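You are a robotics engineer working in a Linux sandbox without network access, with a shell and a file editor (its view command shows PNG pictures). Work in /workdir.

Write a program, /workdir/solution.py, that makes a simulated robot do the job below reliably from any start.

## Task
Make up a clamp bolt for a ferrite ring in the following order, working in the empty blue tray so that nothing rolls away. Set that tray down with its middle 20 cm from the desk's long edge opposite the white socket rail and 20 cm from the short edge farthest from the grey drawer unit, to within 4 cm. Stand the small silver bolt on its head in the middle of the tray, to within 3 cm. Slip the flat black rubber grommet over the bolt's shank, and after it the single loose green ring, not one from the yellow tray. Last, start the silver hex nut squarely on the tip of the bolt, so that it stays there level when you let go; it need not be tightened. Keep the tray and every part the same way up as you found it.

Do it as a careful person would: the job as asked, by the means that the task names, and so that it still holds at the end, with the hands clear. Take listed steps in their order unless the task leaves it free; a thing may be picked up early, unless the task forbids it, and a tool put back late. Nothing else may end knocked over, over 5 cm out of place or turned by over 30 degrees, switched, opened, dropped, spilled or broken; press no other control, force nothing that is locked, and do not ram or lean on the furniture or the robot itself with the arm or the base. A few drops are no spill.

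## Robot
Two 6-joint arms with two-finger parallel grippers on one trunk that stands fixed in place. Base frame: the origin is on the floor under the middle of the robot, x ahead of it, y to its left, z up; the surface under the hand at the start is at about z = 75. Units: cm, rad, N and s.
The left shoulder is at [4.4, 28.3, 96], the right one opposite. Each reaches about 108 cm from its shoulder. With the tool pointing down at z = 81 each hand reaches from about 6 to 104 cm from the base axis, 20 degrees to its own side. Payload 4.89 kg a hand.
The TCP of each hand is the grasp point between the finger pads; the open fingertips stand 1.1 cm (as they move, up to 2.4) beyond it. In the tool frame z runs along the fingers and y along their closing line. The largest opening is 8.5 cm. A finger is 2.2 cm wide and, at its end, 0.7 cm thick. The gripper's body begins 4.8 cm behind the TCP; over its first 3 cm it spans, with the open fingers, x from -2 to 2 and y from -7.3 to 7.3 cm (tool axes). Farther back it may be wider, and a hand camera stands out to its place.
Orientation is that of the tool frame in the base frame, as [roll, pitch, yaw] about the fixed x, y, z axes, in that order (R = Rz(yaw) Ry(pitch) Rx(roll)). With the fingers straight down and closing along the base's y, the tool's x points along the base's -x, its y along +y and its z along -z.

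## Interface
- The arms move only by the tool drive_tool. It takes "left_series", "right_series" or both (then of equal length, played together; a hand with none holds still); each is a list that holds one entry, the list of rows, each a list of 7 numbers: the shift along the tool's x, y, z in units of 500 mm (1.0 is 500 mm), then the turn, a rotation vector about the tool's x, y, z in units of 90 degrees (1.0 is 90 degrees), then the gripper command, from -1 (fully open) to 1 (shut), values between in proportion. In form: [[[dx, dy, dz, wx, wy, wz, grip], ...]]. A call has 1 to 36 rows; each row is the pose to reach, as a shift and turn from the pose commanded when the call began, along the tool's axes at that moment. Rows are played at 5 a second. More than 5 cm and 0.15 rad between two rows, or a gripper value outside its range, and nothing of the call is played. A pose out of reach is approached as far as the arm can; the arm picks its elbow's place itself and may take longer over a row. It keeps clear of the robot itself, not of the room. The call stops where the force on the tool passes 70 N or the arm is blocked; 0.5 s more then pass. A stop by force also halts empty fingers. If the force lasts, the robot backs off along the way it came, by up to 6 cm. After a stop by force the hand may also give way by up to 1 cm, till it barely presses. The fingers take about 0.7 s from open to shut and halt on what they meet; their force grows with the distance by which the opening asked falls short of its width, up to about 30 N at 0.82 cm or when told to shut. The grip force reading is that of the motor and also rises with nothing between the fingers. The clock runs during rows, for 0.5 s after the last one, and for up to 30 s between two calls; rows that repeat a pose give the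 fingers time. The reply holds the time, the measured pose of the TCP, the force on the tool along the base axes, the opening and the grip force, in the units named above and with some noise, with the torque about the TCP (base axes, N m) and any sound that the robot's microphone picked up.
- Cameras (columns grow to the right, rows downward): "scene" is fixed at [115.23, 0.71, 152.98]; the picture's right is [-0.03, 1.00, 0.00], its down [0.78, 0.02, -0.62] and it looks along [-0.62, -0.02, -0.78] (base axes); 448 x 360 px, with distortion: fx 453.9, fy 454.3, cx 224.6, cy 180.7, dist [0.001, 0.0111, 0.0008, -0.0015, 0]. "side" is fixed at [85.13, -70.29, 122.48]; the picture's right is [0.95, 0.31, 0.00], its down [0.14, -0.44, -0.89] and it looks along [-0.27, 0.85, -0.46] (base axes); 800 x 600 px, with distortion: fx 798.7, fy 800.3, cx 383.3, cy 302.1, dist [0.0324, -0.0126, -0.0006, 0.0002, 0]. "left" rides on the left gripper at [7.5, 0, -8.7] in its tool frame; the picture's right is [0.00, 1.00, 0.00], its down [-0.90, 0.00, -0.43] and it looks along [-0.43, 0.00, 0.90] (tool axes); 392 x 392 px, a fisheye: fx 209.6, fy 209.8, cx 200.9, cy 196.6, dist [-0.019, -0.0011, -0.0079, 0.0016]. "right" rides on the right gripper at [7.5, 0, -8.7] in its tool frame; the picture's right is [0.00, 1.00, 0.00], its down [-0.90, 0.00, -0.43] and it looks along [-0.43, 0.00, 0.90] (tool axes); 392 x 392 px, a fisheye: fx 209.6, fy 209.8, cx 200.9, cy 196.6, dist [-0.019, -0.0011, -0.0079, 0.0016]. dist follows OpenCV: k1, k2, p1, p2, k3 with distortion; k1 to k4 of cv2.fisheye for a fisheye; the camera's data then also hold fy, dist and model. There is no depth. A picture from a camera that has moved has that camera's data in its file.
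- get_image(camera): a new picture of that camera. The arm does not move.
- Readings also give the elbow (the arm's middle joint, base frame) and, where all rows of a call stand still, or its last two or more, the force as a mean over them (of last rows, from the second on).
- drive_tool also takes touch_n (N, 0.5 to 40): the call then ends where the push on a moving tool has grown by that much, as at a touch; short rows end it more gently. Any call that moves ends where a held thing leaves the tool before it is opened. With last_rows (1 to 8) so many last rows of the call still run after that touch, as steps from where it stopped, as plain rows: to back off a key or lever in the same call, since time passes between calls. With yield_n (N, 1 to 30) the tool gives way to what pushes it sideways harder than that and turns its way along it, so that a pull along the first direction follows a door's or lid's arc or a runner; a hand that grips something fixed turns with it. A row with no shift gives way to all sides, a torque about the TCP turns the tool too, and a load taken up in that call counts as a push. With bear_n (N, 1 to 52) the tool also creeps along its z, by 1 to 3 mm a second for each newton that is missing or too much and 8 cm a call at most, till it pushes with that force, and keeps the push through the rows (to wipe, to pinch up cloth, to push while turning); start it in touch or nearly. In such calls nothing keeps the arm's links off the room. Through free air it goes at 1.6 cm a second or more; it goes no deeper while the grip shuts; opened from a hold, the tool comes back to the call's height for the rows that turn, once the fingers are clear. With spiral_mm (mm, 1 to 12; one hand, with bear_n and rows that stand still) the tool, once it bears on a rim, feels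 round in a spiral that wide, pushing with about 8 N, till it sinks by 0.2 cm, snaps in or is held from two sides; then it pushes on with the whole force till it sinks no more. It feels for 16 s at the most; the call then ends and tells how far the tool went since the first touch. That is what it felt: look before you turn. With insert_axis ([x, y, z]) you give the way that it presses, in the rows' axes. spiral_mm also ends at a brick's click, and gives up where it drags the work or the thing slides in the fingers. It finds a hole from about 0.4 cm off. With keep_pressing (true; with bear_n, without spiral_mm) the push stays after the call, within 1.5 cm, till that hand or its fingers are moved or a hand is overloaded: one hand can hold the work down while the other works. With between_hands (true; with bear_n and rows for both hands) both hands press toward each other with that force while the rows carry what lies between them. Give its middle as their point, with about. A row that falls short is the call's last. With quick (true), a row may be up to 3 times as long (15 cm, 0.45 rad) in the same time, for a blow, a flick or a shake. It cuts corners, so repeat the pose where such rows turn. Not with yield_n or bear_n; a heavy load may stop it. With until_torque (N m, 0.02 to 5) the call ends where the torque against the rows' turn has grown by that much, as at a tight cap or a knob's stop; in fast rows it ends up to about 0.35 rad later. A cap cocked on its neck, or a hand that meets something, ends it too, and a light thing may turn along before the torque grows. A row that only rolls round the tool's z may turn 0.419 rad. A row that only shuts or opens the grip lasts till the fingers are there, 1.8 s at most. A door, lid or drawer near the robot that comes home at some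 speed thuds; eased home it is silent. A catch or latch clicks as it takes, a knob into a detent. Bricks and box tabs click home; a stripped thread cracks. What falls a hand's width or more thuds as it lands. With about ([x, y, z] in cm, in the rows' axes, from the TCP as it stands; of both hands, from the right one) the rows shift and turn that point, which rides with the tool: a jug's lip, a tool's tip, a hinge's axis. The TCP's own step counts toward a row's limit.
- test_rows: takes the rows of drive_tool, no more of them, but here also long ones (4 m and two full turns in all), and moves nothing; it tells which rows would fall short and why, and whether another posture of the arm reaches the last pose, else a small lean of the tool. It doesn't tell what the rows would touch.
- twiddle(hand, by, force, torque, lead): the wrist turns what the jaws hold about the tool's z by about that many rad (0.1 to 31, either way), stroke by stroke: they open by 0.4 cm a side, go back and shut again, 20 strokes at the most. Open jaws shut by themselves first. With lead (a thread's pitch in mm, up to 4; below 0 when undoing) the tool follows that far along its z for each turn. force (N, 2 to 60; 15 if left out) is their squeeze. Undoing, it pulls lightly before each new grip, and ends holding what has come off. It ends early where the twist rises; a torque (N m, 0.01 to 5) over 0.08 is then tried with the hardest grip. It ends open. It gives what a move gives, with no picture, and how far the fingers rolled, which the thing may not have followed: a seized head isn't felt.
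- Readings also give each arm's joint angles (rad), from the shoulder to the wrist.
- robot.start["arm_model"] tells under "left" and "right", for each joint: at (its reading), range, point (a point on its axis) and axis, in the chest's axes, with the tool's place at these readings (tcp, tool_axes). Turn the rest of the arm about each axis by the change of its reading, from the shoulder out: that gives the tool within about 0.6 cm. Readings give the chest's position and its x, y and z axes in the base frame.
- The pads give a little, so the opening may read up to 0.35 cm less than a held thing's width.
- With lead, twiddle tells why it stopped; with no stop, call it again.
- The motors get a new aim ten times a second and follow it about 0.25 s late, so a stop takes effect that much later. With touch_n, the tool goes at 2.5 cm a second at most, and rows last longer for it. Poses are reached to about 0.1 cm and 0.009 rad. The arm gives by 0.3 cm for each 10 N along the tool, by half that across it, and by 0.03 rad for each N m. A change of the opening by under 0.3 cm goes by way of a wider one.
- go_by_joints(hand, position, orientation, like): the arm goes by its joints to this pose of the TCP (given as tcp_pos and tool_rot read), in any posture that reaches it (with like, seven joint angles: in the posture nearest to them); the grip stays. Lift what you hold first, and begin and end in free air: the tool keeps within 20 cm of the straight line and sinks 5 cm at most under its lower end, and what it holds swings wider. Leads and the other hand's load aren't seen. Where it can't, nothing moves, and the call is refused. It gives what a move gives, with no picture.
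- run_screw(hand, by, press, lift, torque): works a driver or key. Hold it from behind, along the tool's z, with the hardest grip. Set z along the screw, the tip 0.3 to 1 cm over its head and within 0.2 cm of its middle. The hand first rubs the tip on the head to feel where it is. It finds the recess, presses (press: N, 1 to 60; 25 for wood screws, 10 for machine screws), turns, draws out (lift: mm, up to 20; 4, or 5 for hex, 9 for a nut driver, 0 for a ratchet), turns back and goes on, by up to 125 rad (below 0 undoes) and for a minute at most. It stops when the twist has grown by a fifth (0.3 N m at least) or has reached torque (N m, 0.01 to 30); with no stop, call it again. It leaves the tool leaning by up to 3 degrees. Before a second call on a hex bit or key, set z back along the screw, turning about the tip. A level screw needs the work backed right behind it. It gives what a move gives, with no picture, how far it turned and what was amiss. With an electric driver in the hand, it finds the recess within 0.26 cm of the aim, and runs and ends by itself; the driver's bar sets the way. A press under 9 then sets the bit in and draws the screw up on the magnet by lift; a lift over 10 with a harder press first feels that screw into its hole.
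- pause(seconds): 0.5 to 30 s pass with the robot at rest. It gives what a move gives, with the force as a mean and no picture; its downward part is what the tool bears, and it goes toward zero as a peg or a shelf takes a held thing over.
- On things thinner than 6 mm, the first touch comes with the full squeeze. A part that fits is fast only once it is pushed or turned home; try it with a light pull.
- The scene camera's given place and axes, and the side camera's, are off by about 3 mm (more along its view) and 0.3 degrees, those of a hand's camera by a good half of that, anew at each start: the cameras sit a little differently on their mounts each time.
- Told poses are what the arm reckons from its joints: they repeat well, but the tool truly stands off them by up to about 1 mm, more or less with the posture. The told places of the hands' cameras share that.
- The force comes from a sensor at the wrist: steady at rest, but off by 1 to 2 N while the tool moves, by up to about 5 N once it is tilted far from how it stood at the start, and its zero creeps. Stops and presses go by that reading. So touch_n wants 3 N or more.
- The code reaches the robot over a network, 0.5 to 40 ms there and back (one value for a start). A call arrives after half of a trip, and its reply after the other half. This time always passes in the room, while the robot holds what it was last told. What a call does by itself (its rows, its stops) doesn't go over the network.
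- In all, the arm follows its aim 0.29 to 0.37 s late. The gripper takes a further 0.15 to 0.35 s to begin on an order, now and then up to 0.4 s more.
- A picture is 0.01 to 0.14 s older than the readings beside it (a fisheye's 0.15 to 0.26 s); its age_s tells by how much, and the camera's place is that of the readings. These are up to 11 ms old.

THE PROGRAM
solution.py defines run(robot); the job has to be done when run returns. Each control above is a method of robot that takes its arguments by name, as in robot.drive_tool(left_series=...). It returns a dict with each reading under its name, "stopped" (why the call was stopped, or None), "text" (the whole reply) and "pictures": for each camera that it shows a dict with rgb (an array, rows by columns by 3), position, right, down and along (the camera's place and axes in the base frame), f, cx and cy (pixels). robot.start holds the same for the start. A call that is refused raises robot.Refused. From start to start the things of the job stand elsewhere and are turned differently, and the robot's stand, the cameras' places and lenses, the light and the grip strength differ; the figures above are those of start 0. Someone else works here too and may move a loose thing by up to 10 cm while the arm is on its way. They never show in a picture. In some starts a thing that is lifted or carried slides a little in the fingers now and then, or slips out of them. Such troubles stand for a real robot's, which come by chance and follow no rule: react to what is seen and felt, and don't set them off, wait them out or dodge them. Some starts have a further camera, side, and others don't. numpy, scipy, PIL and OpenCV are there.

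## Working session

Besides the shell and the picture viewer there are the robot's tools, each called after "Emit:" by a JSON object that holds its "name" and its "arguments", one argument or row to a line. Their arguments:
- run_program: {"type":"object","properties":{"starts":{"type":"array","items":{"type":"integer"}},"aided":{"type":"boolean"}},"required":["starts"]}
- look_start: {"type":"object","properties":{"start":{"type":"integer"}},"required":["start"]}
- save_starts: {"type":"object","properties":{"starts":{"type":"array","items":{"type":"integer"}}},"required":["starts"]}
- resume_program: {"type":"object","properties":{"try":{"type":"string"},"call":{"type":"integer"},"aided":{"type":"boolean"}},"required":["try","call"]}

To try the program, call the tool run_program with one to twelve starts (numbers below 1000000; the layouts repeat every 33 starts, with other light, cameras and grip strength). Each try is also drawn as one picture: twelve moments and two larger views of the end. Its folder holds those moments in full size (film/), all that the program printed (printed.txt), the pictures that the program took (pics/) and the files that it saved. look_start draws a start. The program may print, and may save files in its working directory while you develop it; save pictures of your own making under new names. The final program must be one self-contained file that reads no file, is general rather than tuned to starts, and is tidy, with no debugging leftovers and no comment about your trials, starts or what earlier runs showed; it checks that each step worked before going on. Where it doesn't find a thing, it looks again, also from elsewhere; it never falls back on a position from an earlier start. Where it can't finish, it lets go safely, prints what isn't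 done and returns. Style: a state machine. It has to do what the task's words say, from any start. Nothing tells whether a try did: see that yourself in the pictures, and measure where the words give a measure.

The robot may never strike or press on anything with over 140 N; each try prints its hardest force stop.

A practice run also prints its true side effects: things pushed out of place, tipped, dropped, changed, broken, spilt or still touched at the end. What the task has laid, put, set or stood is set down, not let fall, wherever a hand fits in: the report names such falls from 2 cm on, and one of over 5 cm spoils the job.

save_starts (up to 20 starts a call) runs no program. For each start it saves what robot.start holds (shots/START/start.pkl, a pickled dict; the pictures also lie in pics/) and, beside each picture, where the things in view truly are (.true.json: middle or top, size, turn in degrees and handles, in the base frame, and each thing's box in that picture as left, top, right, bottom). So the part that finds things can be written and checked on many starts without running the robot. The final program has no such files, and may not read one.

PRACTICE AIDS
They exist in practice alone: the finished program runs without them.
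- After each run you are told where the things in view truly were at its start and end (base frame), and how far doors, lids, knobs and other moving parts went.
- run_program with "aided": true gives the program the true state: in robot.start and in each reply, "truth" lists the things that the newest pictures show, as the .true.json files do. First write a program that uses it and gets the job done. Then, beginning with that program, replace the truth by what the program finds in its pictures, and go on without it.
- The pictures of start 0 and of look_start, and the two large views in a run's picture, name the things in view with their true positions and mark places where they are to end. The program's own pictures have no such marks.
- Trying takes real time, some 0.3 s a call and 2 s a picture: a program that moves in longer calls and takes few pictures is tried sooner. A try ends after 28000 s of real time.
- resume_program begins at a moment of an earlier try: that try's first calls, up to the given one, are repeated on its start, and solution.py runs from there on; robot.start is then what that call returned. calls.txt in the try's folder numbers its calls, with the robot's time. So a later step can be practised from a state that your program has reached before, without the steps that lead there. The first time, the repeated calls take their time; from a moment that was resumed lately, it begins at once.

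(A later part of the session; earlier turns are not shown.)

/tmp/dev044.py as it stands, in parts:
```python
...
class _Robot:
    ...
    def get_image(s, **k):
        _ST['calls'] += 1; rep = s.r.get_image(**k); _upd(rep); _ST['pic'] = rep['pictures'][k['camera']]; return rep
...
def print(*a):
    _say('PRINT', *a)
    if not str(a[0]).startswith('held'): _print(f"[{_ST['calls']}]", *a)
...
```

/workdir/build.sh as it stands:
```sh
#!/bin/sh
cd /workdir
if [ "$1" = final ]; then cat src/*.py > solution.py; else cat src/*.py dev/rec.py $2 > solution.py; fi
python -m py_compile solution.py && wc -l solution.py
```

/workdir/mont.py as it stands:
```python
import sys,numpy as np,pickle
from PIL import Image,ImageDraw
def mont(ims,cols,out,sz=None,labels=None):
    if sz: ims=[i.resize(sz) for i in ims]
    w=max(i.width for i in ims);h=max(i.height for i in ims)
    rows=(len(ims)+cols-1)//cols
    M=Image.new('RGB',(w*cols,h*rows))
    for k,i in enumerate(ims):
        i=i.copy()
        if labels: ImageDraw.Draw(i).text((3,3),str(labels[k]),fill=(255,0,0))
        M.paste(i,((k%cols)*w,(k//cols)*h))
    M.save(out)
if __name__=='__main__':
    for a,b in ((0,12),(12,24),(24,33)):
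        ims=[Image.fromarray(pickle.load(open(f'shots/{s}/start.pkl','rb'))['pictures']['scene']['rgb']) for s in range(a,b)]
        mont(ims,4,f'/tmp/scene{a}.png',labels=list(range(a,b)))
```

Emit:
{"name": "run_program", "arguments": {
  "starts": [672,673,674,675,676,677,678,679,680,681,682,683]
}}

```text
start 672: the program ran to its end; ended at 620 s after 250 calls; force stops 0; side effects: none; picture: runs/049_start672/film.png
truly, at the start (base frame, cm): blue board tray middle [70.8, 21.4, 76.1], turned 161.0 degrees; desk top top [113.1, 21.2, 75.0], turned -135.0 degrees; M6 bolt middle [81.0, 9.1, 76.0], turned -59.0 degrees; blue board tray top [70.8, 21.4, 75.2], turned 161.0 degrees; rubber grommet middle [89.7, -11.4, 75.2], turned -88.0 degrees; green ferrite ring middle [75.3, 8.1, 75.5], turned 139.0 degrees; M6 nut middle [75.6, -20.4, 75.2], turned 137.0 degrees; green plug middle [76.5, -35.4, 75.3], turned -98.0 degrees; transformer wire middle [78.5, -39.5, 75.3]; transformer wire middle [78.8, -39.4, 75.3]; gate transformer board middle [76.8, -44.4, 76.4], turned 40.0 degrees; driver dust cap middle [81.2, -37.3, 75.8], turned -43.0 degrees; driver board middle [83.8, -35.0, 76.0], turned 47.0 degrees; blue plug middle [76.2, -48.8, 76.0], turned -131.0 degrees; power bridge board middle [88.3, -40.5, 77.8], turned 45.0 degrees; red pulse box middle [82.5, -49.2, 76.1], turned 45.0 degrees
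truly, at the end (base frame, cm): blue board tray middle [56.1, -7.0, 76.1], turned 141.0 degrees; desk top top [113.1, 21.2, 75.0], turned -135.0 degrees; M6 bolt middle [56.1, -7.2, 76.2], turned -119.0 degrees; blue board tray top [56.1, -7.0, 75.2], turned 141.0 degrees; rubber grommet middle [56.1, -7.2, 75.9], turned -48.0 degrees; green ferrite ring middle [56.2, -7.1, 76.6], turned 139.0 degrees; M6 nut middle [56.1, -7.2, 77.5], turned 90.0 degrees; blue plug middle [76.2, -48.8, 76.0], turned -131.0 degrees; gate transformer board middle [76.8, -44.4, 76.4], turned 40.0 degrees; green plug middle [76.5, -35.4, 75.3], turned -98.0 degrees; transformer wire middle [78.5, -39.5, 75.3]; transformer wire middle [78.8, -39.4, 75.3]; red pulse box middle [82.5, -49.2, 76.1], turned 45.0 degrees; feedback sense lead middle [82.7, -53.0, 75.5]; overcurrent sense lead middle [82.8, -52.6, 75.5]; driver dust cap middle [81.2, -37.3, 75.8], turned -43.0 degrees
truly, parts that move: bench supply voltage knob turns from 0 (shut) to 270 (open) degrees: 0 at the start, 0 to 0 on the way, 0 at the end; bench supply current limit knob turns from 0 (shut) to 270 (open) degrees: 135 at the start, 135 to 135 on the way, 135 at the end; kit tester function knob turns from 0 (shut) to 270 (open) degrees: 0 at the start, 0 to 0 on the way, 0 at the end; bench supply power button slides from 0 (shut) to 2 (open) mm: -0 at the start, -0 to -0 on the way, -0 at the end; yellow-ringed fibre plug's bayonet sleeve turns from 90 (shut) to 0 (open) degrees: 0 at the start, 0 to 0 on the way, 0 at the end; pulse rate knob turns from 0 (shut) to 270 (open) degrees: 0 at the start, 0 to 0 on the way, 0 at the end

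start 673: the program ran to its end; ended at 682 s after 261 calls; force stops 0; side effects: none; picture: runs/049_start673/film.png
truly, at the start (base frame, cm): blue board tray middle [71.1, 13.4, 76.1], turned -9.0 degrees; desk top top [120.2, 21.2, 75.0], turned -135.0 degrees; M6 bolt middle [84.4, -0.8, 76.0], turned 49.0 degrees; blue board tray top [71.1, 13.4, 75.2], turned -9.0 degrees; rubber grommet middle [99.6, 21.9, 75.2], turned 176.0 degrees; green ferrite ring middle [83.4, 7.3, 75.5], turned -100.0 degrees; M6 nut middle [84.1, -12.1, 75.2], turned -92.0 degrees; gate transformer board middle [83.8, -44.4, 76.4], turned 40.0 degrees; driver board middle [90.9, -35.0, 76.0], turned 47.0 degrees; power bridge board middle [95.4, -40.5, 77.8], turned 45.0 degrees
truly, at the end (base frame, cm): blue board tray middle [63.4, -6.9, 76.1], turned 1.0 degrees; desk top top [120.2, 21.2, 75.0], turned -135.0 degrees; M6 bolt middle [63.6, -6.9, 76.2], turned 47.0 degrees; blue board tray top [63.4, -6.9, 75.2], turned 1.0 degrees; rubber grommet middle [63.6, -6.9, 75.9], turned -173.0 degrees; green ferrite ring middle [63.7, -6.8, 76.6], turned -150.0 degrees; M6 nut middle [63.7, -6.9, 77.5], turned -41.0 degrees
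truly, parts that move: bench supply current limit knob turns from 0 (shut) to 270 (open) degrees: 135 at the start, 135 to 135 on the way, 135 at the end; bench supply power button slides from 0 (shut) to 2 (open) mm: -0 at the start, -0 to -0 on the way, -0 at the end; kit tester function knob turns from 0 (shut) to 270 (open) degrees: 0 at the start, 0 to 0 on the way, 0 at the end; bench supply voltage knob turns from 0 (shut) to 270 (open) degrees: 0 at the start, 0 to 0 on the way, 0 at the end; pulse rate knob turns from 0 (shut) to 270 (open) degrees: 0 at the start, 0 to 0 on the way, 0 at the end; yellow-ringed fibre plug's bayonet sleeve turns from 90 (shut) to 0 (open) degrees: 0 at the start, 0 to 0 on the way, 0 at the end

start 674: the program ran to its end; ended at 627 s after 225 calls; force stops 0; side effects: none; picture: runs/049_start674/film.png
truly, at the start (base frame, cm): blue board tray middle [99.8, 11.3, 76.1], turned -125.0 degrees; desk top top [123.7, 17.7, 75.0], turned -135.0 degrees; M6 bolt middle [92.8, -18.9, 76.0], turned 101.0 degrees; blue board tray top [99.8, 11.3, 75.2], turned -125.0 degrees; rubber grommet middle [83.4, -2.2, 75.2], turned -103.0 degrees; green ferrite ring middle [88.4, -25.3, 75.5], turned -102.0 degrees; M6 nut middle [79.0, -19.1, 75.2], turned -63.0 degrees; green plug middle [87.1, -38.9, 75.3], turned -98.0 degrees; transformer wire middle [89.2, -43.1, 75.3]; transformer wire middle [89.4, -43.0, 75.3]; gate transformer board middle [87.4, -47.9, 76.4], turned 40.0 degrees; driver dust cap middle [91.8, -40.8, 75.8], turned -43.0 degrees; driver board middle [94.4, -38.5, 76.0], turned 47.0 degrees; 4A gate lead plug middle [98.6, -35.3, 75.3], turned -155.0 degrees; power bridge board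 middle [98.9, -44.1, 77.8], turned 45.0 degrees
truly, at the end (base frame, cm): blue board tray middle [67.1, -10.3, 76.1], turned 169.0 degrees; desk top top [123.7, 17.7, 75.0], turned -135.0 degrees; M6 bolt middle [66.7, -10.3, 76.2], turned 97.0 degrees; blue board tray top [67.1, -10.3, 75.2], turned 169.0 degrees; rubber grommet middle [66.7, -10.3, 75.9], turned -69.0 degrees; green ferrite ring middle [66.9, -10.3, 76.6], turned -102.0 degrees; M6 nut middle [66.7, -10.3, 77.5], turned 10.0 degrees
truly, parts that move: bench supply voltage knob turns from 0 (shut) to 270 (open) degrees: 0 at the start, 0 to 0 on the way, 0 at the end; bench supply current limit knob turns from 0 (shut) to 270 (open) degrees: 135 at the start, 135 to 135 on the way, 135 at the end; bench supply power button slides from 0 (shut) to 2 (open) mm: -0 at the start, -0 to -0 on the way, -0 at the end; kit tester function knob turns from 0 (shut) to 270 (open) degrees: 0 at the start, 0 to 0 on the way, 0 at the end
SET_TRAY: the tray is no longer where it was
SET_TRAY: the load slipped out of the fingers

start 675: the program ran to its end; ended at 591 s after 229 calls; force stops 0; side effects: none; picture: runs/049_start675/film.png
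truly, at the start (base frame, cm): blue board tray middle [76.9, 15.8, 76.1], turned 44.0 degrees; M6 bolt middle [69.9, 0.0, 76.0], turned -66.0 degrees; blue board tray top [76.9, 15.8, 75.2], turned 44.0 degrees; rubber grommet middle [87.8, -2.8, 75.2], turned -127.0 degrees; green ferrite ring middle [65.2, -27.2, 75.5], turned -95.0 degrees; M6 nut middle [82.2, -28.8, 75.2], turned -1.0 degrees; green plug middle [87.1, -38.9, 75.3], turned -98.0 degrees; gate transformer board middle [87.4, -47.9, 76.4], turned 40.0 degrees; blue plug middle [86.8, -52.4, 76.0], turned -131.0 degrees; transformer wire middle [89.1, -43.1, 75.3]; transformer wire middle [89.4, -43.0, 75.3]; driver dust cap middle [91.8, -40.8, 75.8], turned -43.0 degrees; brass spacer middle [88.0, -12.4, 75.5], turned -135.0 degrees; driver board middle [94.4, -38.5, 76.0], turned 47.0 degrees; red pulse box middle [93.1, -52.7, 76.1], turned 45.0 degrees; supply lead plug middle [101.5, -0.4, 75.3], turned -135.0 degrees
truly, at the end (base frame, cm): blue board tray middle [67.9, -11.6, 76.1], turned -6.0 degrees; desk top top [123.7, 17.7, 75.0], turned -135.0 degrees; M6 bolt middle [67.9, -11.8, 76.2], turned -99.0 degrees; blue board tray top [67.9, -11.6, 75.2], turned -6.0 degrees; rubber grommet middle [67.9, -11.7, 75.9], turned -144.0 degrees; green ferrite ring middle [68.1, -11.7, 76.6], turned -84.0 degrees; M6 nut middle [68.0, -11.8, 77.5], turned -40.0 degrees
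truly, parts that move: bench supply voltage knob turns from 0 (shut) to 270 (open) degrees: 0 at the start, 0 to 0 on the way, 0 at the end; bench supply current limit knob turns from 0 (shut) to 270 (open) degrees: 135 at the start, 135 to 135 on the way, 135 at the end; bench supply power button slides from 0 (shut) to 2 (open) mm: -0 at the start, -0 to -0 on the way, -0 at the end; kit tester function knob turns from 0 (shut) to 270 (open) degrees: 0 at the start, 0 to 0 on the way, 0 at the end; pulse rate knob turns from 0 (shut) to 270 (open) degrees: 0 at the start, 0 to 0 on the way, 0 at the end; pulse width knob turns from 0 (shut) to 270 (open) degrees: 0 at the start, 0 to 0 on the way, 0 at the end

start 676: the program ran to its end; ended at 700 s after 262 calls; force stops 0; side effects: none; picture: runs/049_start676/film.png
truly, at the start (base frame, cm): blue board tray middle [73.0, 17.1, 76.1], turned -101.0 degrees; desk top top [123.7, 24.8, 75.0], turned -135.0 degrees; M6 bolt middle [89.4, 27.0, 76.0], turned -75.0 degrees; blue board tray top [73.0, 17.1, 75.2], turned -101.0 degrees; rubber grommet middle [91.9, 3.5, 75.2], turned -175.0 degrees; green ferrite ring middle [90.9, -13.3, 75.5], turned 172.0 degrees; M6 nut middle [80.5, -22.8, 75.2], turned -27.0 degrees; green plug middle [87.1, -31.9, 75.3], turned -98.0 degrees; gate transformer board middle [87.4, -40.8, 76.4], turned 40.0 degrees; transformer wire middle [89.1, -36.0, 75.3]; transformer wire middle [89.4, -35.9, 75.3]; blue plug middle [86.8, -45.3, 76.0], turned -131.0 degrees; driver dust cap middle [91.8, -33.8, 75.8], turned -43.0 degrees; pulse rate knob middle [90.0, -46.3, 76.2], turned to 0.0 degrees (shut 0.0, open 270.0); driver board middle [94.4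, -31.5, 76.0], turned 47.0 degrees; pulse width knob middle [91.1, -47.5, 76.2], turned to 0.0 degrees (shut 0.0, open 270.0)
truly, at the end (base frame, cm): blue board tray middle [66.5, -3.1, 76.1], turned 180.0 degrees; desk top top [123.7, 24.8, 75.0], turned -135.0 degrees; M6 bolt middle [66.7, -2.9, 76.2], turned -87.0 degrees; blue board tray top [66.5, -3.1, 75.2], turned 180.0 degrees; rubber grommet middle [66.7, -2.9, 75.9], turned -142.0 degrees; green ferrite ring middle [66.7, -2.9, 76.6], turned 172.0 degrees; M6 nut middle [66.7, -2.9, 77.5], turned 79.0 degrees
truly, parts that move: pulse rate knob turns from 0 (shut) to 270 (open) degrees: 0 at the start, 0 to 0 on the way, 0 at the end; pulse width knob turns from 0 (shut) to 270 (open) degrees: 0 at the start, 0 to 0 on the way, 0 at the end; bench supply voltage knob turns from 0 (shut) to 270 (open) degrees: 0 at the start, 0 to 0 on the way, 0 at the end; bench supply current limit knob turns from 0 (shut) to 270 (open) degrees: 135 at the start, 135 to 135 on the way, 135 at the end; bench supply power button slides from 0 (shut) to 2 (open) mm: -0 at the start, -0 to -0 on the way, -0 at the end

start 677: the program ran to its end; ended at 904 s after 340 calls; force stops 0; side effects: none; picture: runs/049_start677/film.png
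truly, at the start (base frame, cm): blue board tray middle [105.8, 30.4, 76.1], turned 41.0 degrees; desk top top [127.3, 21.2, 75.0], turned -135.0 degrees; M6 bolt middle [105.6, -9.3, 76.0], turned -50.0 degrees; blue board tray top [105.8, 30.4, 75.2], turned 41.0 degrees; rubber grommet middle [84.3, 14.9, 75.2], turned -16.0 degrees; green ferrite ring middle [89.6, 1.2, 75.5], turned -73.0 degrees; M6 nut middle [75.4, -35.1, 75.2], turned -16.0 degrees; green plug middle [90.6, -35.4, 75.3], turned -98.0 degrees; transformer wire middle [92.7, -39.5, 75.3]; transformer wire middle [93.0, -39.4, 75.3]; driver dust cap middle [95.3, -37.3, 75.8], turned -43.0 degrees; gate transformer board middle [90.9, -44.4, 76.4], turned 40.0 degrees; driver board middle [97.9, -35.0, 76.0], turned 47.0 degrees; blue plug middle [90.3, -48.8, 76.0], turned -131.0 degrees; yellow plug middle [90.4, -48.9, 75.3], turned 48.0 degrees; 4A gate lead plug middle [102.2, -31.7, 75.3], turned -155.0 degrees
truly, at the end (base frame, cm): blue board tray middle [70.8, -7.7, 76.1], turned -19.0 degrees; desk top top [127.3, 21.2, 75.0], turned -135.0 degrees; M6 bolt middle [70.3, -7.7, 76.2], turned -95.0 degrees; blue board tray top [70.8, -7.7, 75.2], turned -19.0 degrees; rubber grommet middle [70.3, -7.7, 75.9], turned -36.0 degrees; green ferrite ring middle [70.3, -7.7, 76.6], turned -122.0 degrees; M6 nut middle [70.3, -7.7, 77.5], turned 0.0 degrees
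truly, parts that move: bench supply voltage knob turns from 0 (shut) to 270 (open) degrees: 0 at the start, 0 to 0 on the way, 0 at the end; bench supply current limit knob turns from 0 (shut) to 270 (open) degrees: 135 at the start, 135 to 135 on the way, 135 at the end; bench supply power button slides from 0 (shut) to 2 (open) mm: -0 at the start, -0 to -0 on the way, -0 at the end; kit tester function knob turns from 0 (shut) to 270 (open) degrees: 0 at the start, 0 to 0 on the way, 0 at the end; pulse rate knob turns from 0 (shut) to 270 (open) degrees: 0 at the start, 0 to 0 on the way, 0 at the end; pulse width knob turns from 0 (shut) to 270 (open) degrees: 0 at the start, 0 to 0 on the way, 0 at the end
ADD_GROMMET: the grommet did not come down onto its seat

start 678: the program ran to its end; ended at 594 s after 233 calls; force stops 0; side effects: none; picture: runs/049_start678/film.png
truly, at the start (base frame, cm): blue board tray middle [89.1, 18.4, 76.1], turned -121.0 degrees; desk top top [116.7, 17.7, 75.0], turned -135.0 degrees; M6 bolt middle [84.5, 5.7, 76.0], turned -39.0 degrees; blue board tray top [89.1, 18.4, 75.2], turned -121.0 degrees; rubber grommet middle [71.8, 6.0, 75.2], turned 122.0 degrees; green ferrite ring middle [61.0, 10.9, 75.5], turned 78.0 degrees; M6 nut middle [92.4, -12.8, 75.2], turned -107.0 degrees; green plug middle [80.0, -38.9, 75.3], turned -98.0 degrees; brass spacer middle [83.5, -2.9, 75.5], turned -135.0 degrees; driver dust cap middle [84.7, -40.8, 75.8], turned -43.0 degrees; transformer wire middle [82.1, -43.1, 75.3]; transformer wire middle [82.3, -43.0, 75.3]; driver board middle [87.3, -38.5, 76.0], turned 47.0 degrees
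truly, at the end (base frame, cm): blue board tray middle [60.3, -10.7, 76.1], turned -151.0 degrees; desk top top [116.7, 17.7, 75.0], turned -135.0 degrees; M6 bolt middle [60.3, -11.1, 76.2], turned -60.0 degrees; blue board tray top [60.3, -10.7, 75.2], turned -151.0 degrees; rubber grommet middle [60.4, -11.0, 75.9], turned 145.0 degrees; green ferrite ring middle [60.5, -11.0, 76.6], turned 67.0 degrees; M6 nut middle [60.3, -11.1, 77.5], turned -161.0 degrees; gate transformer board middle [80.3, -47.9, 76.4], turned 40.0 degrees; green plug middle [80.0, -38.9, 75.3], turned -98.0 degrees; transformer wire middle [82.1, -43.1, 75.3]; transformer wire middle [82.3, -43.0, 75.3]
truly, parts that move: bench supply voltage knob turns from 0 (shut) to 270 (open) degrees: 0 at the start, 0 to 0 on the way, 0 at the end; bench supply current limit knob turns from 0 (shut) to 270 (open) degrees: 135 at the start, 135 to 135 on the way, 135 at the end; bench supply power button slides from 0 (shut) to 2 (open) mm: -0 at the start, -0 to -0 on the way, -0 at the end; kit tester function knob turns from 0 (shut) to 270 (open) degrees: 0 at the start, 0 to 0 on the way, 0 at the end; yellow-ringed fibre plug's bayonet sleeve turns from 90 (shut) to 0 (open) degrees: 0 at the start, 0 to 0 on the way, 0 at the end; pulse rate knob turns from 0 (shut) to 270 (open) degrees: 0 at the start, 0 to 0 on the way, 0 at the end

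start 679: the program ran to its end; ended at 617 s after 242 calls; force stops 0; side effects: none; picture: runs/049_start679/film.png
truly, at the start (base frame, cm): blue board tray middle [84.2, 16.6, 76.1], turned 170.0 degrees; desk top top [120.2, 21.2, 75.0], turned -135.0 degrees; M6 bolt middle [76.7, -23.0, 76.0], turned 36.0 degrees; blue board tray top [84.2, 16.6, 75.2], turned 170.0 degrees; rubber grommet middle [88.8, 29.0, 75.2], turned -178.0 degrees; green ferrite ring middle [68.9, -32.4, 75.5], turned -111.0 degrees; M6 nut middle [88.5, -15.3, 75.2], turned -62.0 degrees; green plug middle [83.6, -35.4, 75.3], turned -98.0 degrees; gate transformer board middle [83.8, -44.4, 76.4], turned 40.0 degrees; transformer wire middle [85.6, -39.5, 75.3]; transformer wire middle [85.9, -39.4, 75.3]; brass spacer middle [84.9, -8.5, 75.5], turned -135.0 degrees; driver dust cap middle [88.3, -37.3, 75.8], turned -43.0 degrees; driver board middle [90.9, -35.0, 76.0], turned 47.0 degrees
truly, at the end (base frame, cm): blue board tray middle [63.5, -6.7, 76.1], turned 179.0 degrees; desk top top [120.2, 21.2, 75.0], turned -135.0 degrees; M6 bolt middle [63.5, -6.7, 76.2], turned 51.0 degrees; blue board tray top [63.5, -6.7, 75.2], turned 179.0 degrees; rubber grommet middle [63.5, -6.7, 75.9], turned 126.0 degrees; green ferrite ring middle [63.6, -6.7, 76.6], turned -91.0 degrees; M6 nut middle [63.6, -6.7, 77.5], turned 20.0 degrees
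truly, parts that move: bench supply voltage knob turns from 0 (shut) to 270 (open) degrees: 0 at the start, 0 to 0 on the way, 0 at the end; bench supply current limit knob turns from 0 (shut) to 270 (open) degrees: 135 at the start, 135 to 135 on the way, 135 at the end; bench supply power button slides from 0 (shut) to 2 (open) mm: -0 at the start, -0 to -0 on the way, -0 at the end; kit tester function knob turns from 0 (shut) to 270 (open) degrees: 0 at the start, 0 to 0 on the way, 0 at the end; yellow-ringed fibre plug's bayonet sleeve turns from 90 (shut) to 0 (open) degrees: 0 at the start, 0 to 0 on the way, 0 at the end

start 680: the program ran to its end; ended at 687 s after 253 calls; force stops 0; side effects: none; picture: runs/049_start680/film.png
truly, at the start (base frame, cm): blue board tray middle [86.6, 30.9, 76.1], turned 63.0 degrees; desk top top [120.2, 21.2, 75.0], turned -135.0 degrees; M6 bolt middle [63.3, 10.4, 76.0], turned 95.0 degrees; blue board tray top [86.6, 30.9, 75.2], turned 63.0 degrees; rubber grommet middle [96.0, 20.2, 75.2], turned 135.0 degrees; green ferrite ring middle [76.9, 5.7, 75.5], turned -99.0 degrees; M6 nut middle [88.9, -29.9, 75.2], turned -83.0 degrees; brass spacer middle [83.8, -9.5, 75.5], turned -135.0 degrees; green plug middle [83.6, -35.4, 75.3], turned -98.0 degrees; transformer wire middle [85.6, -39.5, 75.3]; driver dust cap middle [88.3, -37.3, 75.8], turned -43.0 degrees; transformer wire middle [85.9, -39.4, 75.3]; driver board middle [90.9, -35.0, 76.0], turned 47.0 degrees; gate transformer board middle [83.8, -44.4, 76.4], turned 40.0 degrees; 4A gate lead plug middle [95.1, -31.7, 75.3], turned -155.0 degrees; 3A gate lead plug middle [96.4, -32.3, 75.3], turned -178.0 degrees
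truly, at the end (base frame, cm): blue board tray middle [63.4, -7.2, 76.1], turned 3.0 degrees; M6 bolt middle [63.1, -7.4, 76.2], turned 93.0 degrees; blue board tray top [63.4, -7.2, 75.2], turned 3.0 degrees; rubber grommet middle [63.2, -7.4, 75.9], turned 166.0 degrees; green ferrite ring middle [63.3, -7.3, 76.6], turned -99.0 degrees; M6 nut middle [63.1, -7.4, 77.5], turned 80.0 degrees; blue plug middle [83.3, -48.8, 76.0], turned -131.0 degrees
truly, parts that move: bench supply voltage knob turns from 0 (shut) to 270 (open) degrees: 0 at the start, 0 to 0 on the way, 0 at the end; bench supply current limit knob turns from 0 (shut) to 270 (open) degrees: 135 at the start, 135 to 135 on the way, 135 at the end; bench supply power button slides from 0 (shut) to 2 (open) mm: -0 at the start, -0 to -0 on the way, -0 at the end; kit tester function knob turns from 0 (shut) to 270 (open) degrees: 0 at the start, 0 to 0 on the way, 0 at the end; yellow-ringed fibre plug's bayonet sleeve turns from 90 (shut) to 0 (open) degrees: 0 at the start, 0 to 0 on the way, 0 at the end; pulse width knob turns from 0 (shut) to 270 (open) degrees: 0 at the start, 0 to 0 on the way, 0 at the end; pulse rate knob turns from 0 (shut) to 270 (open) degrees: 0 at the start, 0 to 0 on the way, 0 at the end

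start 681: the program ran to its end; ended at 823 s after 309 calls; force stops 0; side effects: none; picture: runs/049_start681/film.png
truly, at the start (base frame, cm): blue board tray middle [102.4, 32.5, 76.1], turned 8.0 degrees; desk top top [127.3, 21.2, 75.0], turned -135.0 degrees; M6 bolt middle [91.1, 21.9, 76.0], turned 119.0 degrees; blue board tray top [102.4, 32.5, 75.2], turned 8.0 degrees; rubber grommet middle [95.7, -4.2, 75.2], turned -172.0 degrees; green ferrite ring middle [88.2, -13.0, 75.5], turned 22.0 degrees; M6 nut middle [78.3, -28.8, 75.2], turned 145.0 degrees; green plug middle [90.6, -35.4, 75.3], turned -98.0 degrees; brass spacer middle [93.5, -6.9, 75.5], turned -135.0 degrees
truly, at the end (base frame, cm): blue board tray middle [70.8, -7.6, 76.1], turned -25.0 degrees; desk top top [127.3, 21.2, 75.0], turned -135.0 degrees; M6 bolt middle [70.6, -7.4, 76.2], turned 92.0 degrees; blue board tray top [70.8, -7.6, 75.2], turned -25.0 degrees; rubber grommet middle [70.6, -7.5, 75.9], turned 106.0 degrees; green ferrite ring middle [70.7, -7.4, 76.6], turned 22.0 degrees; M6 nut middle [70.6, -7.4, 77.5], turned -110.0 degrees
truly, parts that move: bench supply voltage knob turns from 0 (shut) to 270 (open) degrees: 0 at the start, 0 to 0 on the way, 0 at the end; bench supply current limit knob turns from 0 (shut) to 270 (open) degrees: 135 at the start, 135 to 135 on the way, 135 at the end; bench supply power button slides from 0 (shut) to 2 (open) mm: -0 at the start, -0 to -0 on the way, -0 at the end; kit tester function knob turns from 0 (shut) to 270 (open) degrees: 0 at the start, 0 to 0 on the way, 0 at the end; pulse rate knob turns from 0 (shut) to 270 (open) degrees: 0 at the start, 0 to 0 on the way, 0 at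 the end; pulse width knob turns from 0 (shut) to 270 (open) degrees: 0 at the start, 0 to 0 on the way, 0 at the end
SET_TRAY: the load slipped out of the fingers
START_NUT: the load slipped out of the fingers

start 682: the program ran to its end; ended at 535 s after 200 calls; force stops 0; side effects: none; picture: runs/049_start682/film.png
truly, at the start (base frame, cm): blue board tray middle [86.2, 28.5, 76.1], turned 132.0 degrees; M6 bolt middle [82.9, 18.4, 76.0], turned -131.0 degrees; blue board tray top [86.2, 28.5, 75.2], turned 132.0 degrees; rubber grommet middle [81.8, -0.4, 75.2], turned -74.0 degrees; green ferrite ring middle [74.2, 0.8, 75.5], turned -134.0 degrees; M6 nut middle [70.4, 2.1, 75.2], turned -101.0 degrees; green plug middle [83.6, -35.4, 75.3], turned -98.0 degrees; transformer wire middle [85.6, -39.5, 75.3]; transformer wire middle [85.9, -39.5, 75.3]; gate transformer board middle [83.8, -44.4, 76.4], turned 40.0 degrees; driver dust cap middle [88.3, -37.3, 75.8], turned -43.0 degrees
truly, at the end (base frame, cm): blue board tray middle [63.1, -6.5, 76.1], turned 142.0 degrees; desk top top [120.2, 21.2, 75.0], turned -135.0 degrees; M6 bolt middle [63.0, -6.6, 76.2], turned -140.0 degrees; blue board tray top [63.1, -6.5, 75.2], turned 142.0 degrees; rubber grommet middle [63.0, -6.6, 75.9], turned -115.0 degrees; green ferrite ring middle [63.2, -6.6, 76.6], turned -144.0 degrees; M6 nut middle [63.0, -6.6, 77.5], turned -40.0 degrees
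truly, parts that move: bench supply voltage knob turns from 0 (shut) to 270 (open) degrees: 0 at the start, 0 to 0 on the way, 0 at the end; bench supply current limit knob turns from 0 (shut) to 270 (open) degrees: 135 at the start, 135 to 135 on the way, 135 at the end; bench supply power button slides from 0 (shut) to 2 (open) mm: -0 at the start, -0 to -0 on the way, -0 at the end; kit tester function knob turns from 0 (shut) to 270 (open) degrees: 0 at the start, 0 to 0 on the way, 0 at the end; pulse rate knob turns from 0 (shut) to 270 (open) degrees: 0 at the start, 0 to 0 on the way, 0 at the end; yellow-ringed fibre plug's bayonet sleeve turns from 90 (shut) to 0 (open) degrees: 0 at the start, 0 to 0 on the way, 0 at the end

start 683: the program ran to its end; ended at 746 s after 283 calls; force stops 0; side effects: none; picture: runs/049_start683/film.png
truly, at the start (base frame, cm): blue board tray middle [80.0, 23.5, 76.1], turned 43.0 degrees; desk top top [113.1, 21.2, 75.0], turned -135.0 degrees; M6 bolt middle [75.7, -21.1, 76.0], turned -71.0 degrees; blue board tray top [80.0, 23.5, 75.2], turned 43.0 degrees; rubber grommet middle [89.2, 8.6, 75.2], turned -174.0 degrees; green ferrite ring middle [81.7, -21.6, 75.5], turned -90.0 degrees; M6 nut middle [44.1, -15.4, 75.2], turned -173.0 degrees; green plug middle [76.5, -35.4, 75.3], turned -98.0 degrees; transformer wire middle [78.5, -39.5, 75.3]; transformer wire middle [78.8, -39.5, 75.3]; gate transformer board middle [76.8, -44.4, 76.4], turned 40.0 degrees; driver board middle [83.8, -35.0, 76.0], turned 47.0 degrees; power bridge board middle [88.3, -40.6, 77.8], turned 45.0 degrees; blue plug middle [76.2, -48.8, 76.0], turned -131.0 degrees; 4A gate lead plug middle [88.0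, -31.8, 75.3], turned -155.0 degrees; 3A gate lead plug middle [89.3, -32.3, 75.3], turned -178.0 degrees
truly, at the end (base frame, cm): blue board tray middle [56.7, -6.9, 76.1], turned 62.0 degrees; desk top top [113.1, 21.2, 75.0], turned -135.0 degrees; M6 bolt middle [56.8, -7.0, 76.2], turned -53.0 degrees; blue board tray top [56.7, -6.9, 75.2], turned 62.0 degrees; rubber grommet middle [56.8, -6.9, 75.9], turned 157.0 degrees; green ferrite ring middle [56.9, -7.0, 76.6], turned -58.0 degrees; M6 nut middle [56.8, -6.9, 77.5], turned 70.0 degrees; blue plug middle [76.2, -48.8, 76.0], turned -131.0 degrees; gate transformer board middle [76.8, -44.4, 76.4], turned 40.0 degrees; green plug middle [76.5, -35.4, 75.3], turned -98.0 degrees; transformer wire middle [78.5, -39.5, 75.3]; transformer wire middle [78.8, -39.5, 75.3]; red pulse box middle [82.5, -49.2, 76.1], turned 45.0 degrees; feedback sense lead middle [82.7, -53.0, 75.5]; overcurrent sense lead middle [82.8, -52.6, 75.5]
truly, parts that move: bench supply voltage knob turns from 0 (shut) to 270 (open) degrees: 0 at the start, 0 to 0 on the way, 0 at the end; bench supply current limit knob turns from 0 (shut) to 270 (open) degrees: 135 at the start, 135 to 135 on the way, 135 at the end; kit tester function knob turns from 0 (shut) to 270 (open) degrees: 0 at the start, 0 to 0 on the way, 0 at the end; bench supply power button slides from 0 (shut) to 2 (open) mm: -0 at the start, -0 to -0 on the way, -0 at the end; yellow-ringed fibre plug's bayonet sleeve turns from 90 (shut) to 0 (open) degrees: 0 at the start, 0 to 0 on the way, 0 at the end
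SET_TRAY: the load slipped out of the fingers
SET_TRAY: the load slipped out of the fingers
```

```bash
cd /workdir && cat dev/ends.py; OMP_NUM_THREADS=1 python dev/ends.py 049; ls runs/049_start681; python - <<'E'
import numpy as np
D={672:((113.1,21.2),(56.1,-7.0),(56.1,-7.2),(56.1,-7.2)),673:((120.2,21.2),(63.4,-6.9),(63.6,-6.9),(63.7,-6.9)),
674:((123.7,17.7),(67.1,-10.3),(66.7,-10.3),(66.7,-10.3)),675:((123.7,17.7),(67.9,-11.6),(67.9,-11.8),(68.0,-11.8)),
676:((123.7,24.8),(66.5,-3.1),(66.7,-2.9),(66.7,-2.9)),677:((127.3,21.2),(70.8,-7.7),(70.3,-7.7),(70.3,-7.7)),
678:((116.7,17.7),(60.3,-10.7),(60.3,-11.1),(60.3,-11.1)),679:((120.2,21.2),(63.5,-6.7),(63.5,-6.7),(63.6,-6.7)),
680:((120.2,21.2),(63.4,-7.2),(63.1,-7.4),(63.1,-7.4)),681:((127.3,21.2),(70.8,-7.6),(70.6,-7.4),(70.6,-7.4)),
682:((120.2,21.2),(63.1,-6.5),(63.0,-6.6),(63.0,-6.6)),683:((113.1,21.2),(56.7,-6.9),(56.8,-7.0),(56.8,-6.9))}
for k,(d,t,b,n) in D.items():
    g=np.add(d,(-56.57,-28.28)); print(k,'tray off %.1f  bolt off %.1f  nut off %.1f'%(np.linalg.norm(g-t),np.linalg.norm(np.subtract(t,b)),np.linalg.norm(np.subtract(n,b))))
E
```

```text
import sys,glob,json; sys.path.insert(0,'/workdir')
import numpy as np
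from PIL import Image
from mont import mont
ims=[];lab=[]
for d in sorted(sum((glob.glob(f'runs/{a}*') for a in sys.argv[1:]),[])):
    fs=sorted(glob.glob(d+'/pics/*.png'),key=lambda f:int(f.split('/')[-1].split('_')[0]))[-2:]
    for f in fs:
        im=Image.open(f).convert('RGB'); a=np.float32(im)
        g=(a[...,1]>1.25*a[...,0])&(a[...,1]>1.15*a[...,2])&(a[...,1]>50); g[:150]=0; g[290:]=0; g[:,:140]=0; g[:,260:]=0
        y,x=np.nonzero(g); c=(int(np.median(x)),int(np.median(y))) if len(x) else (200,215)
        ims.append(im.crop((c[0]-30,c[1]-30,c[0]+30,c[1]+30)).resize((200,200),Image.BICUBIC)); lab.append(d[5:])
mont(ims,min(8,len(ims)),'/tmp/v.png',labels=lab)
calls.txt
film
film.png
pics
printed.txt
solution.py
672 tray off 0.4  bolt off 0.2  nut off 0.0
673 tray off 0.3  bolt off 0.2  nut off 0.1
674 tray off 0.3  bolt off 0.4  nut off 0.0
675 tray off 1.3  bolt off 0.2  nut off 0.1
676 tray off 0.7  bolt off 0.3  nut off 0.0
677 tray off 0.6  bolt off 0.5  nut off 0.0
678 tray off 0.2  bolt off 0.4  nut off 0.0
679 tray off 0.4  bolt off 0.0  nut off 0.1
680 tray off 0.3  bolt off 0.4  nut off 0.0
681 tray off 0.5  bolt off 0.3  nut off 0.0
682 tray off 0.8  bolt off 0.1  nut off 0.0
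683 tray off 0.2  bolt off 0.1  nut off 0.1
```

View /tmp/v.png

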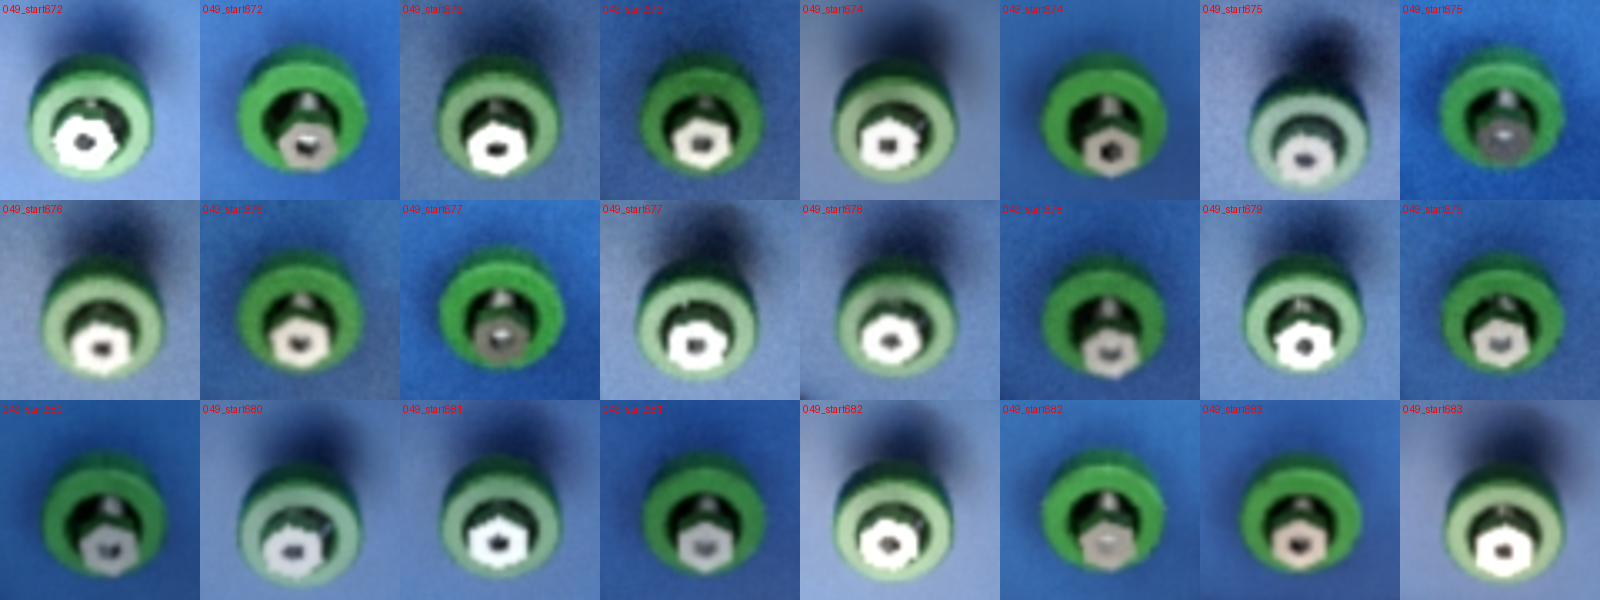

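```bash
cd /workdir && cat dev/rec.py | head -70; tail -n 3 runs/049_start681/calls.txt runs/049_start677/calls.txt | cut -c1-200
```

```text
# ---------------- dev recorder ----------------
import pickle as _pk, sys as _sys, time as _time, traceback as _tb
_LOG = []; _T = {}; _ST = {"t": 0.0, "calls": 0}
_NM = {'M6 bolt': 'bolt', 'rubber grommet': 'grommet', 'green ferrite ring': 'ring', 'M6 nut': 'nut', 'brass spacer': 'spacer', 'blue board tray': 'tray'}
def _upd(rep):
    for t in rep.get('truth') or []:
        if t['name'] in _NM and 'centre' in t: _T[_NM[t['name']]] = t
def _tr():
    return ' '.join(f"{k[0]}({t['centre'][0]},{t['centre'][1]},{t['centre'][2]}{'' if not t.get('tilt') else ',T%d' % t['tilt']})" for k, t in sorted(_T.items()) if k != 'spacer')
class _Robot:
    def __init__(s, r): s.r = r; s.start = r.start; s.Refused = r.Refused; _upd(r.start)
    def get_image(s, **k):
        _ST['calls'] += 1; rep = s.r.get_image(**k); _upd(rep); _ST['pic'] = rep['pictures'][k['camera']]; return rep
    def drive_tool(s, **k):
        _ST['calls'] += 1; rep = s.r.drive_tool(**k); _upd(rep); _ST['t'] = rep['time']; _ST['rep'] = rep
        j = _ST.get('job')
        if j and j.hold and name_of(j.hold.kind) in _T and any(_NM.get(t['name']) == name_of(j.hold.kind) for t in rep.get('truth') or []):
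            n = j.arm.name; R = Rotation.from_euler('xyz', rep[n + '_tool_rot']).as_matrix(); t = _T[name_of(j.hold.kind)]
            o = (np.array(t['centre']) - rep[n + '_tcp_pos']) @ R
            if _ST.get('hold') is not j.hold: _ST['hold'] = j.hold; _ST['o'] = o
            if np.linalg.norm(o - _ST['o']) > (0.24 if j.hold.kind != 'tray' else .6): _say('SLIDE', j.hold.kind, (o - _ST['o']).round(2), 'tilt', t['tilt'], 'w', rep[n + '_width']); _ST['o'] = o
        if rep['stopped'] and 'changed by as much' not in rep['stopped']: _say('STOP', rep['stopped'], rep['text'][-300:].replace('\n', ' '))
        return rep
    def __getattr__(s, n): return getattr(s.r, n)
def _say(*a): _OUT.append(f"[{_ST['calls']} {_ST['t']:.0f}s] " + ' '.join(str(x) for x in a))
_OUT = []
_look = Arm.look
def _look2(self):
    v = _look(self); f = _sys._getframe(1); names = []
    while f and len(names) < 3:
        if not f.f_code.co_name.startswith(('_', '<', 'run')): names.append(f.f_code.co_name)
        f = f.f_back
    _LOG.append(dict(tag='/'.join(names[::-1]), cam=self.name, pic=_ST['pic'], T=dict(_T), call=_ST['calls'], fits=[], arm=dict(pos=self.tcp, axes=self.axes, width=self.opening, bias=self.bias.copy())))
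    return v
Arm.look = _look2
_refine = refine
def refine(view, parts, *a, **k):
    out = _refine(view, parts, *a, **k)
    _LOG[-1]['fits'].append([dict(vars(p)) for p in out])
    _say(f"  #{len(_LOG)-1} {_LOG[-1]['tag']}", ' '.join(f"{p.kind}({p.xy[0]:.2f},{p.xy[1]:.2f})" for p in out), f"m{out[0].match:.2f}")
    return out
def _wrap(cls, name, fmt):
    f = getattr(cls, name)
    def g(self, *a, **k):
        r = f(self, *a, **k); _say(name, fmt(self, a, r)); return r
    g.__code__ = g.__code__.replace(co_name='_' + name); setattr(cls, name, g)
_wrap(Arm, 'lower', lambda s, a, r: f"{s.name} {None if r is None else round(r, 2)} at {s.tcp.round(2)} F{_ST['rep'][s.name + '_contact_force']} h{s.pose.heading:.2f} t{s.pose.tilt:.2f}")
_mv = Arm.move
def _move(self, goal, *a):
    was = self.pose
    try: return _mv(self, goal, *a)
    except Setback as x:
        if 'get there' in str(x): _say('MOVEFAIL', self.name, was, goal, self.strain(goal), self.tcp, _ST['rep']['text'][:900].replace('\n', ' '))
        raise
Arm.move = _move
_wrap(Arm, 'close', lambda s, a, r: f"{r} w{s.opening} gf{_ST['rep'][s.name + '_gripper_force']}")
for _n in ('find_desk', 'survey', 'set_tray', 'stand_bolt', 'mount', 'take_off_nut', 'inspect', 'let_go'):
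    _wrap(Job, _n, lambda s, a, r: f"{a} -> {r.name} {_tr()}")
_rs = read_stack
def read_stack(views, xy, w):
    r = _rs(views, xy, w); j = _ST['job']
    _LOG[-1]['fits'].append([dict(vars(p)) for p in r[0]]); _LOG[-1]['pair'] = True
    _say('read_stack', ' '.join(f'{p.kind[0]}{(p.xy - j.axis).round(2)}m{p.match:.2f}' for p in r[0]), 'par', None if r[1] is None else r[1].round(2), 'axis', j.axis.round(2), 'bias', j.fitter.bias.round(2))
    return r
_wrap(Job, 'pick', lambda s, a, r: f"{a[0].kind} {a[1].arm.name} h{a[1].heading:.2f} t{a[1].tilt:.2f} al{a[1].along} turns{len(a[1].turns)} -> {r.round(2)} {_tr()}")
_wrap(Job, 'scan', lambda s, a, r: f"{a}")
_wrap(Job, 'locate', lambda s, a, r: f"{a} {r[0].kind} {r[0].xy.round(2)} m{r[0].match:.2f}")
_fn = find_nut
==> runs/049_start681/calls.txt <==
307 812.1 s get_image
308 816.7 s drive_tool
309 822.8 s drive_tool

==> runs/049_start677/calls.txt <==
338 895.6 s get_image
339 900.1 s drive_tool
340 903.8 s drive_tool
```

```bash
cd /workdir && cat > solution.py <<'E'
def run(robot):
    seen = list(robot.start.get("truth") or [])
    for camera in ("scene", "right", "left"):
        seen += robot.get_image(camera=camera).get("truth") or []
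    for thing in seen:
        if thing["name"] in ("M6 bolt", "rubber grommet", "green ferrite ring", "M6 nut") and "centre" in thing:
            print(thing["name"], thing["centre"], "tilt", thing.get("tilt"))
E
```

```text
(no output)
```

Emit:
{"name": "resume_program", "arguments": {
  "try": "049_start681",
  "call": 307,
  "aided": true
}}

```text
start 681: the program ran to its end; ended at 812 s after 3 calls; force stops 0; side effects: none; picture: runs/050_start681/film.png
truly, at the start (base frame, cm): blue board tray middle [102.4, 32.5, 76.1], turned 8.0 degrees; desk top top [127.3, 21.2, 75.0], turned -135.0 degrees; M6 bolt middle [91.1, 21.9, 76.0], turned 119.0 degrees; blue board tray top [102.4, 32.5, 75.2], turned 8.0 degrees; rubber grommet middle [95.7, -4.2, 75.2], turned -172.0 degrees; green ferrite ring middle [88.2, -13.0, 75.5], turned 22.0 degrees; M6 nut middle [78.3, -28.8, 75.2], turned 145.0 degrees; green plug middle [90.6, -35.4, 75.3], turned -98.0 degrees; brass spacer middle [93.5, -6.9, 75.5], turned -135.0 degrees
truly, at the end (base frame, cm): blue board tray middle [70.8, -7.6, 76.1], turned -25.0 degrees; desk top top [127.3, 21.2, 75.0], turned -135.0 degrees; M6 bolt middle [70.6, -7.4, 76.2], turned 92.0 degrees; blue board tray top [70.8, -7.6, 75.2], turned -25.0 degrees; rubber grommet middle [70.6, -7.5, 75.9], turned 106.0 degrees; green ferrite ring middle [70.7, -7.4, 76.6], turned 22.0 degrees; M6 nut middle [70.6, -7.4, 77.5], turned -110.0 degrees; brass spacer middle [93.5, -6.9, 75.5], turned -135.0 degrees; green plug middle [90.6, -35.4, 75.3], turned -98.0 degrees; supply lead plug middle [105.0, 3.2, 75.3], turned -135.0 degrees; driver board middle [97.9, -35.0, 76.0], turned 47.0 degrees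; driver dust cap middle [95.3, -37.3, 75.8], turned -43.0 degrees; transformer wire middle [92.7, -39.5, 75.3]; transformer wire middle [93.0, -39.4, 75.3]; driver power lead middle [107.0, -23.3, 75.2]; number 4 gate lead middle [107.0, -23.5, 75.2]
truly, parts that move: bench supply voltage knob turns from 0 (shut) to 270 (open) degrees: 0 at the start, 0 to 0 on the way, 0 at the end; bench supply current limit knob turns from 0 (shut) to 270 (open) degrees: 135 at the start, 135 to 135 on the way, 135 at the end; pulse rate knob turns from 0 (shut) to 270 (open) degrees: 0 at the start, 0 to 0 on the way, 0 at the end; pulse width knob turns from 0 (shut) to 270 (open) degrees: 0 at the start, 0 to 0 on the way, 0 at the end
M6 bolt [70.6, -7.4, 76.2] tilt 0
rubber grommet [70.6, -7.5, 75.9] tilt 0
green ferrite ring [70.7, -7.4, 76.6] tilt 0
M6 nut [70.6, -7.4, 77.5] tilt 0
M6 bolt [70.6, -7.4, 76.2] tilt 0
rubber grommet [70.6, -7.5, 75.9] tilt 0
green ferrite ring [70.7, -7.4, 76.6] tilt 0
M6 nut [70.6, -7.4, 77.5] tilt 0
M6 bolt [70.6, -7.4, 76.2] tilt 0
rubber grommet [70.6, -7.5, 75.9] tilt 0
green ferrite ring [70.7, -7.4, 76.6] tilt 0
M6 nut [70.6, -7.4, 77.5] tilt 0
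M6 bolt [70.6, -7.4, 76.2] tilt 0
rubber grommet [70.6, -7.5, 75.9] tilt 0
green ferrite ring [70.7, -7.4, 76.6] tilt 0
M6 nut [70.6, -7.4, 77.5] tilt 0
```

Emit:
{"name": "resume_program", "arguments": {
  "try": "049_start677",
  "call": 338,
  "aided": true
}}

```text
start 677: the program ran to its end; ended at 896 s after 3 calls; force stops 0; side effects: none; picture: runs/051_start677/film.png
truly, at the start (base frame, cm): blue board tray middle [105.8, 30.4, 76.1], turned 41.0 degrees; desk top top [127.3, 21.2, 75.0], turned -135.0 degrees; M6 bolt middle [105.6, -9.3, 76.0], turned -50.0 degrees; blue board tray top [105.8, 30.4, 75.2], turned 41.0 degrees; rubber grommet middle [84.3, 14.9, 75.2], turned -16.0 degrees; green ferrite ring middle [89.6, 1.2, 75.5], turned -73.0 degrees; M6 nut middle [75.4, -35.1, 75.2], turned -16.0 degrees; green plug middle [90.6, -35.4, 75.3], turned -98.0 degrees; transformer wire middle [92.7, -39.5, 75.3]; transformer wire middle [93.0, -39.4, 75.3]; driver dust cap middle [95.3, -37.3, 75.8], turned -43.0 degrees; gate transformer board middle [90.9, -44.4, 76.4], turned 40.0 degrees; driver board middle [97.9, -35.0, 76.0], turned 47.0 degrees; blue plug middle [90.3, -48.8, 76.0], turned -131.0 degrees; yellow plug middle [90.4, -48.9, 75.3], turned 48.0 degrees; 4A gate lead plug middle [102.2, -31.7, 75.3], turned -155.0 degrees
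truly, at the end (base frame, cm): blue board tray middle [70.8, -7.7, 76.1], turned -19.0 degrees; desk top top [127.3, 21.2, 75.0], turned -135.0 degrees; M6 bolt middle [70.3, -7.7, 76.2], turned -95.0 degrees; blue board tray top [70.8, -7.7, 75.2], turned -19.0 degrees; rubber grommet middle [70.3, -7.7, 75.9], turned -36.0 degrees; green ferrite ring middle [70.3, -7.7, 76.6], turned -122.0 degrees; M6 nut middle [70.3, -7.7, 77.5], turned 0.0 degrees; brass spacer middle [102.6, -7.8, 75.5], turned -135.0 degrees; green plug middle [90.6, -35.4, 75.3], turned -98.0 degrees; supply lead plug middle [105.0, 3.2, 75.3], turned -135.0 degrees; driver board middle [97.9, -35.0, 76.0], turned 47.0 degrees; driver dust cap middle [95.3, -37.3, 75.8], turned -43.0 degrees; transformer wire middle [92.7, -39.5, 75.3]; transformer wire middle [93.0, -39.4, 75.3]; driver power lead middle [107.0, -23.3, 75.2]; 4A gate lead plug middle [102.2, -31.7, 75.3], turned -155.0 degrees
truly, parts that move: bench supply voltage knob turns from 0 (shut) to 270 (open) degrees: 0 at the start, 0 to 0 on the way, 0 at the end; bench supply current limit knob turns from 0 (shut) to 270 (open) degrees: 135 at the start, 135 to 135 on the way, 135 at the end; bench supply power button slides from 0 (shut) to 2 (open) mm: -0 at the start, -0 to -0 on the way, -0 at the end; kit tester function knob turns from 0 (shut) to 270 (open) degrees: 0 at the start, 0 to 0 on the way, 0 at the end
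M6 bolt [70.3, -7.7, 76.2] tilt 0
rubber grommet [70.3, -7.7, 75.9] tilt 0
green ferrite ring [70.3, -7.7, 76.6] tilt 0
M6 nut [70.3, -7.7, 77.5] tilt 0
M6 bolt [70.3, -7.7, 76.2] tilt 0
rubber grommet [70.3, -7.7, 75.9] tilt 0
green ferrite ring [70.3, -7.7, 76.6] tilt 0
M6 nut [70.3, -7.7, 77.5] tilt 0
M6 bolt [70.3, -7.7, 76.2] tilt 0
rubber grommet [70.3, -7.7, 75.9] tilt 0
green ferrite ring [70.3, -7.7, 76.6] tilt 0
M6 nut [70.3, -7.7, 77.5] tilt 0
M6 bolt [70.3, -7.7, 76.2] tilt 0
rubber grommet [70.3, -7.7, 75.9] tilt 0
green ferrite ring [70.3, -7.7, 76.6] tilt 0
M6 nut [70.3, -7.7, 77.5] tilt 0
```

```bash
cd /workdir && ./build.sh final && cmp solution.py /tmp/solution_049.py && echo restored
```

```text
1413 solution.py
restored
```

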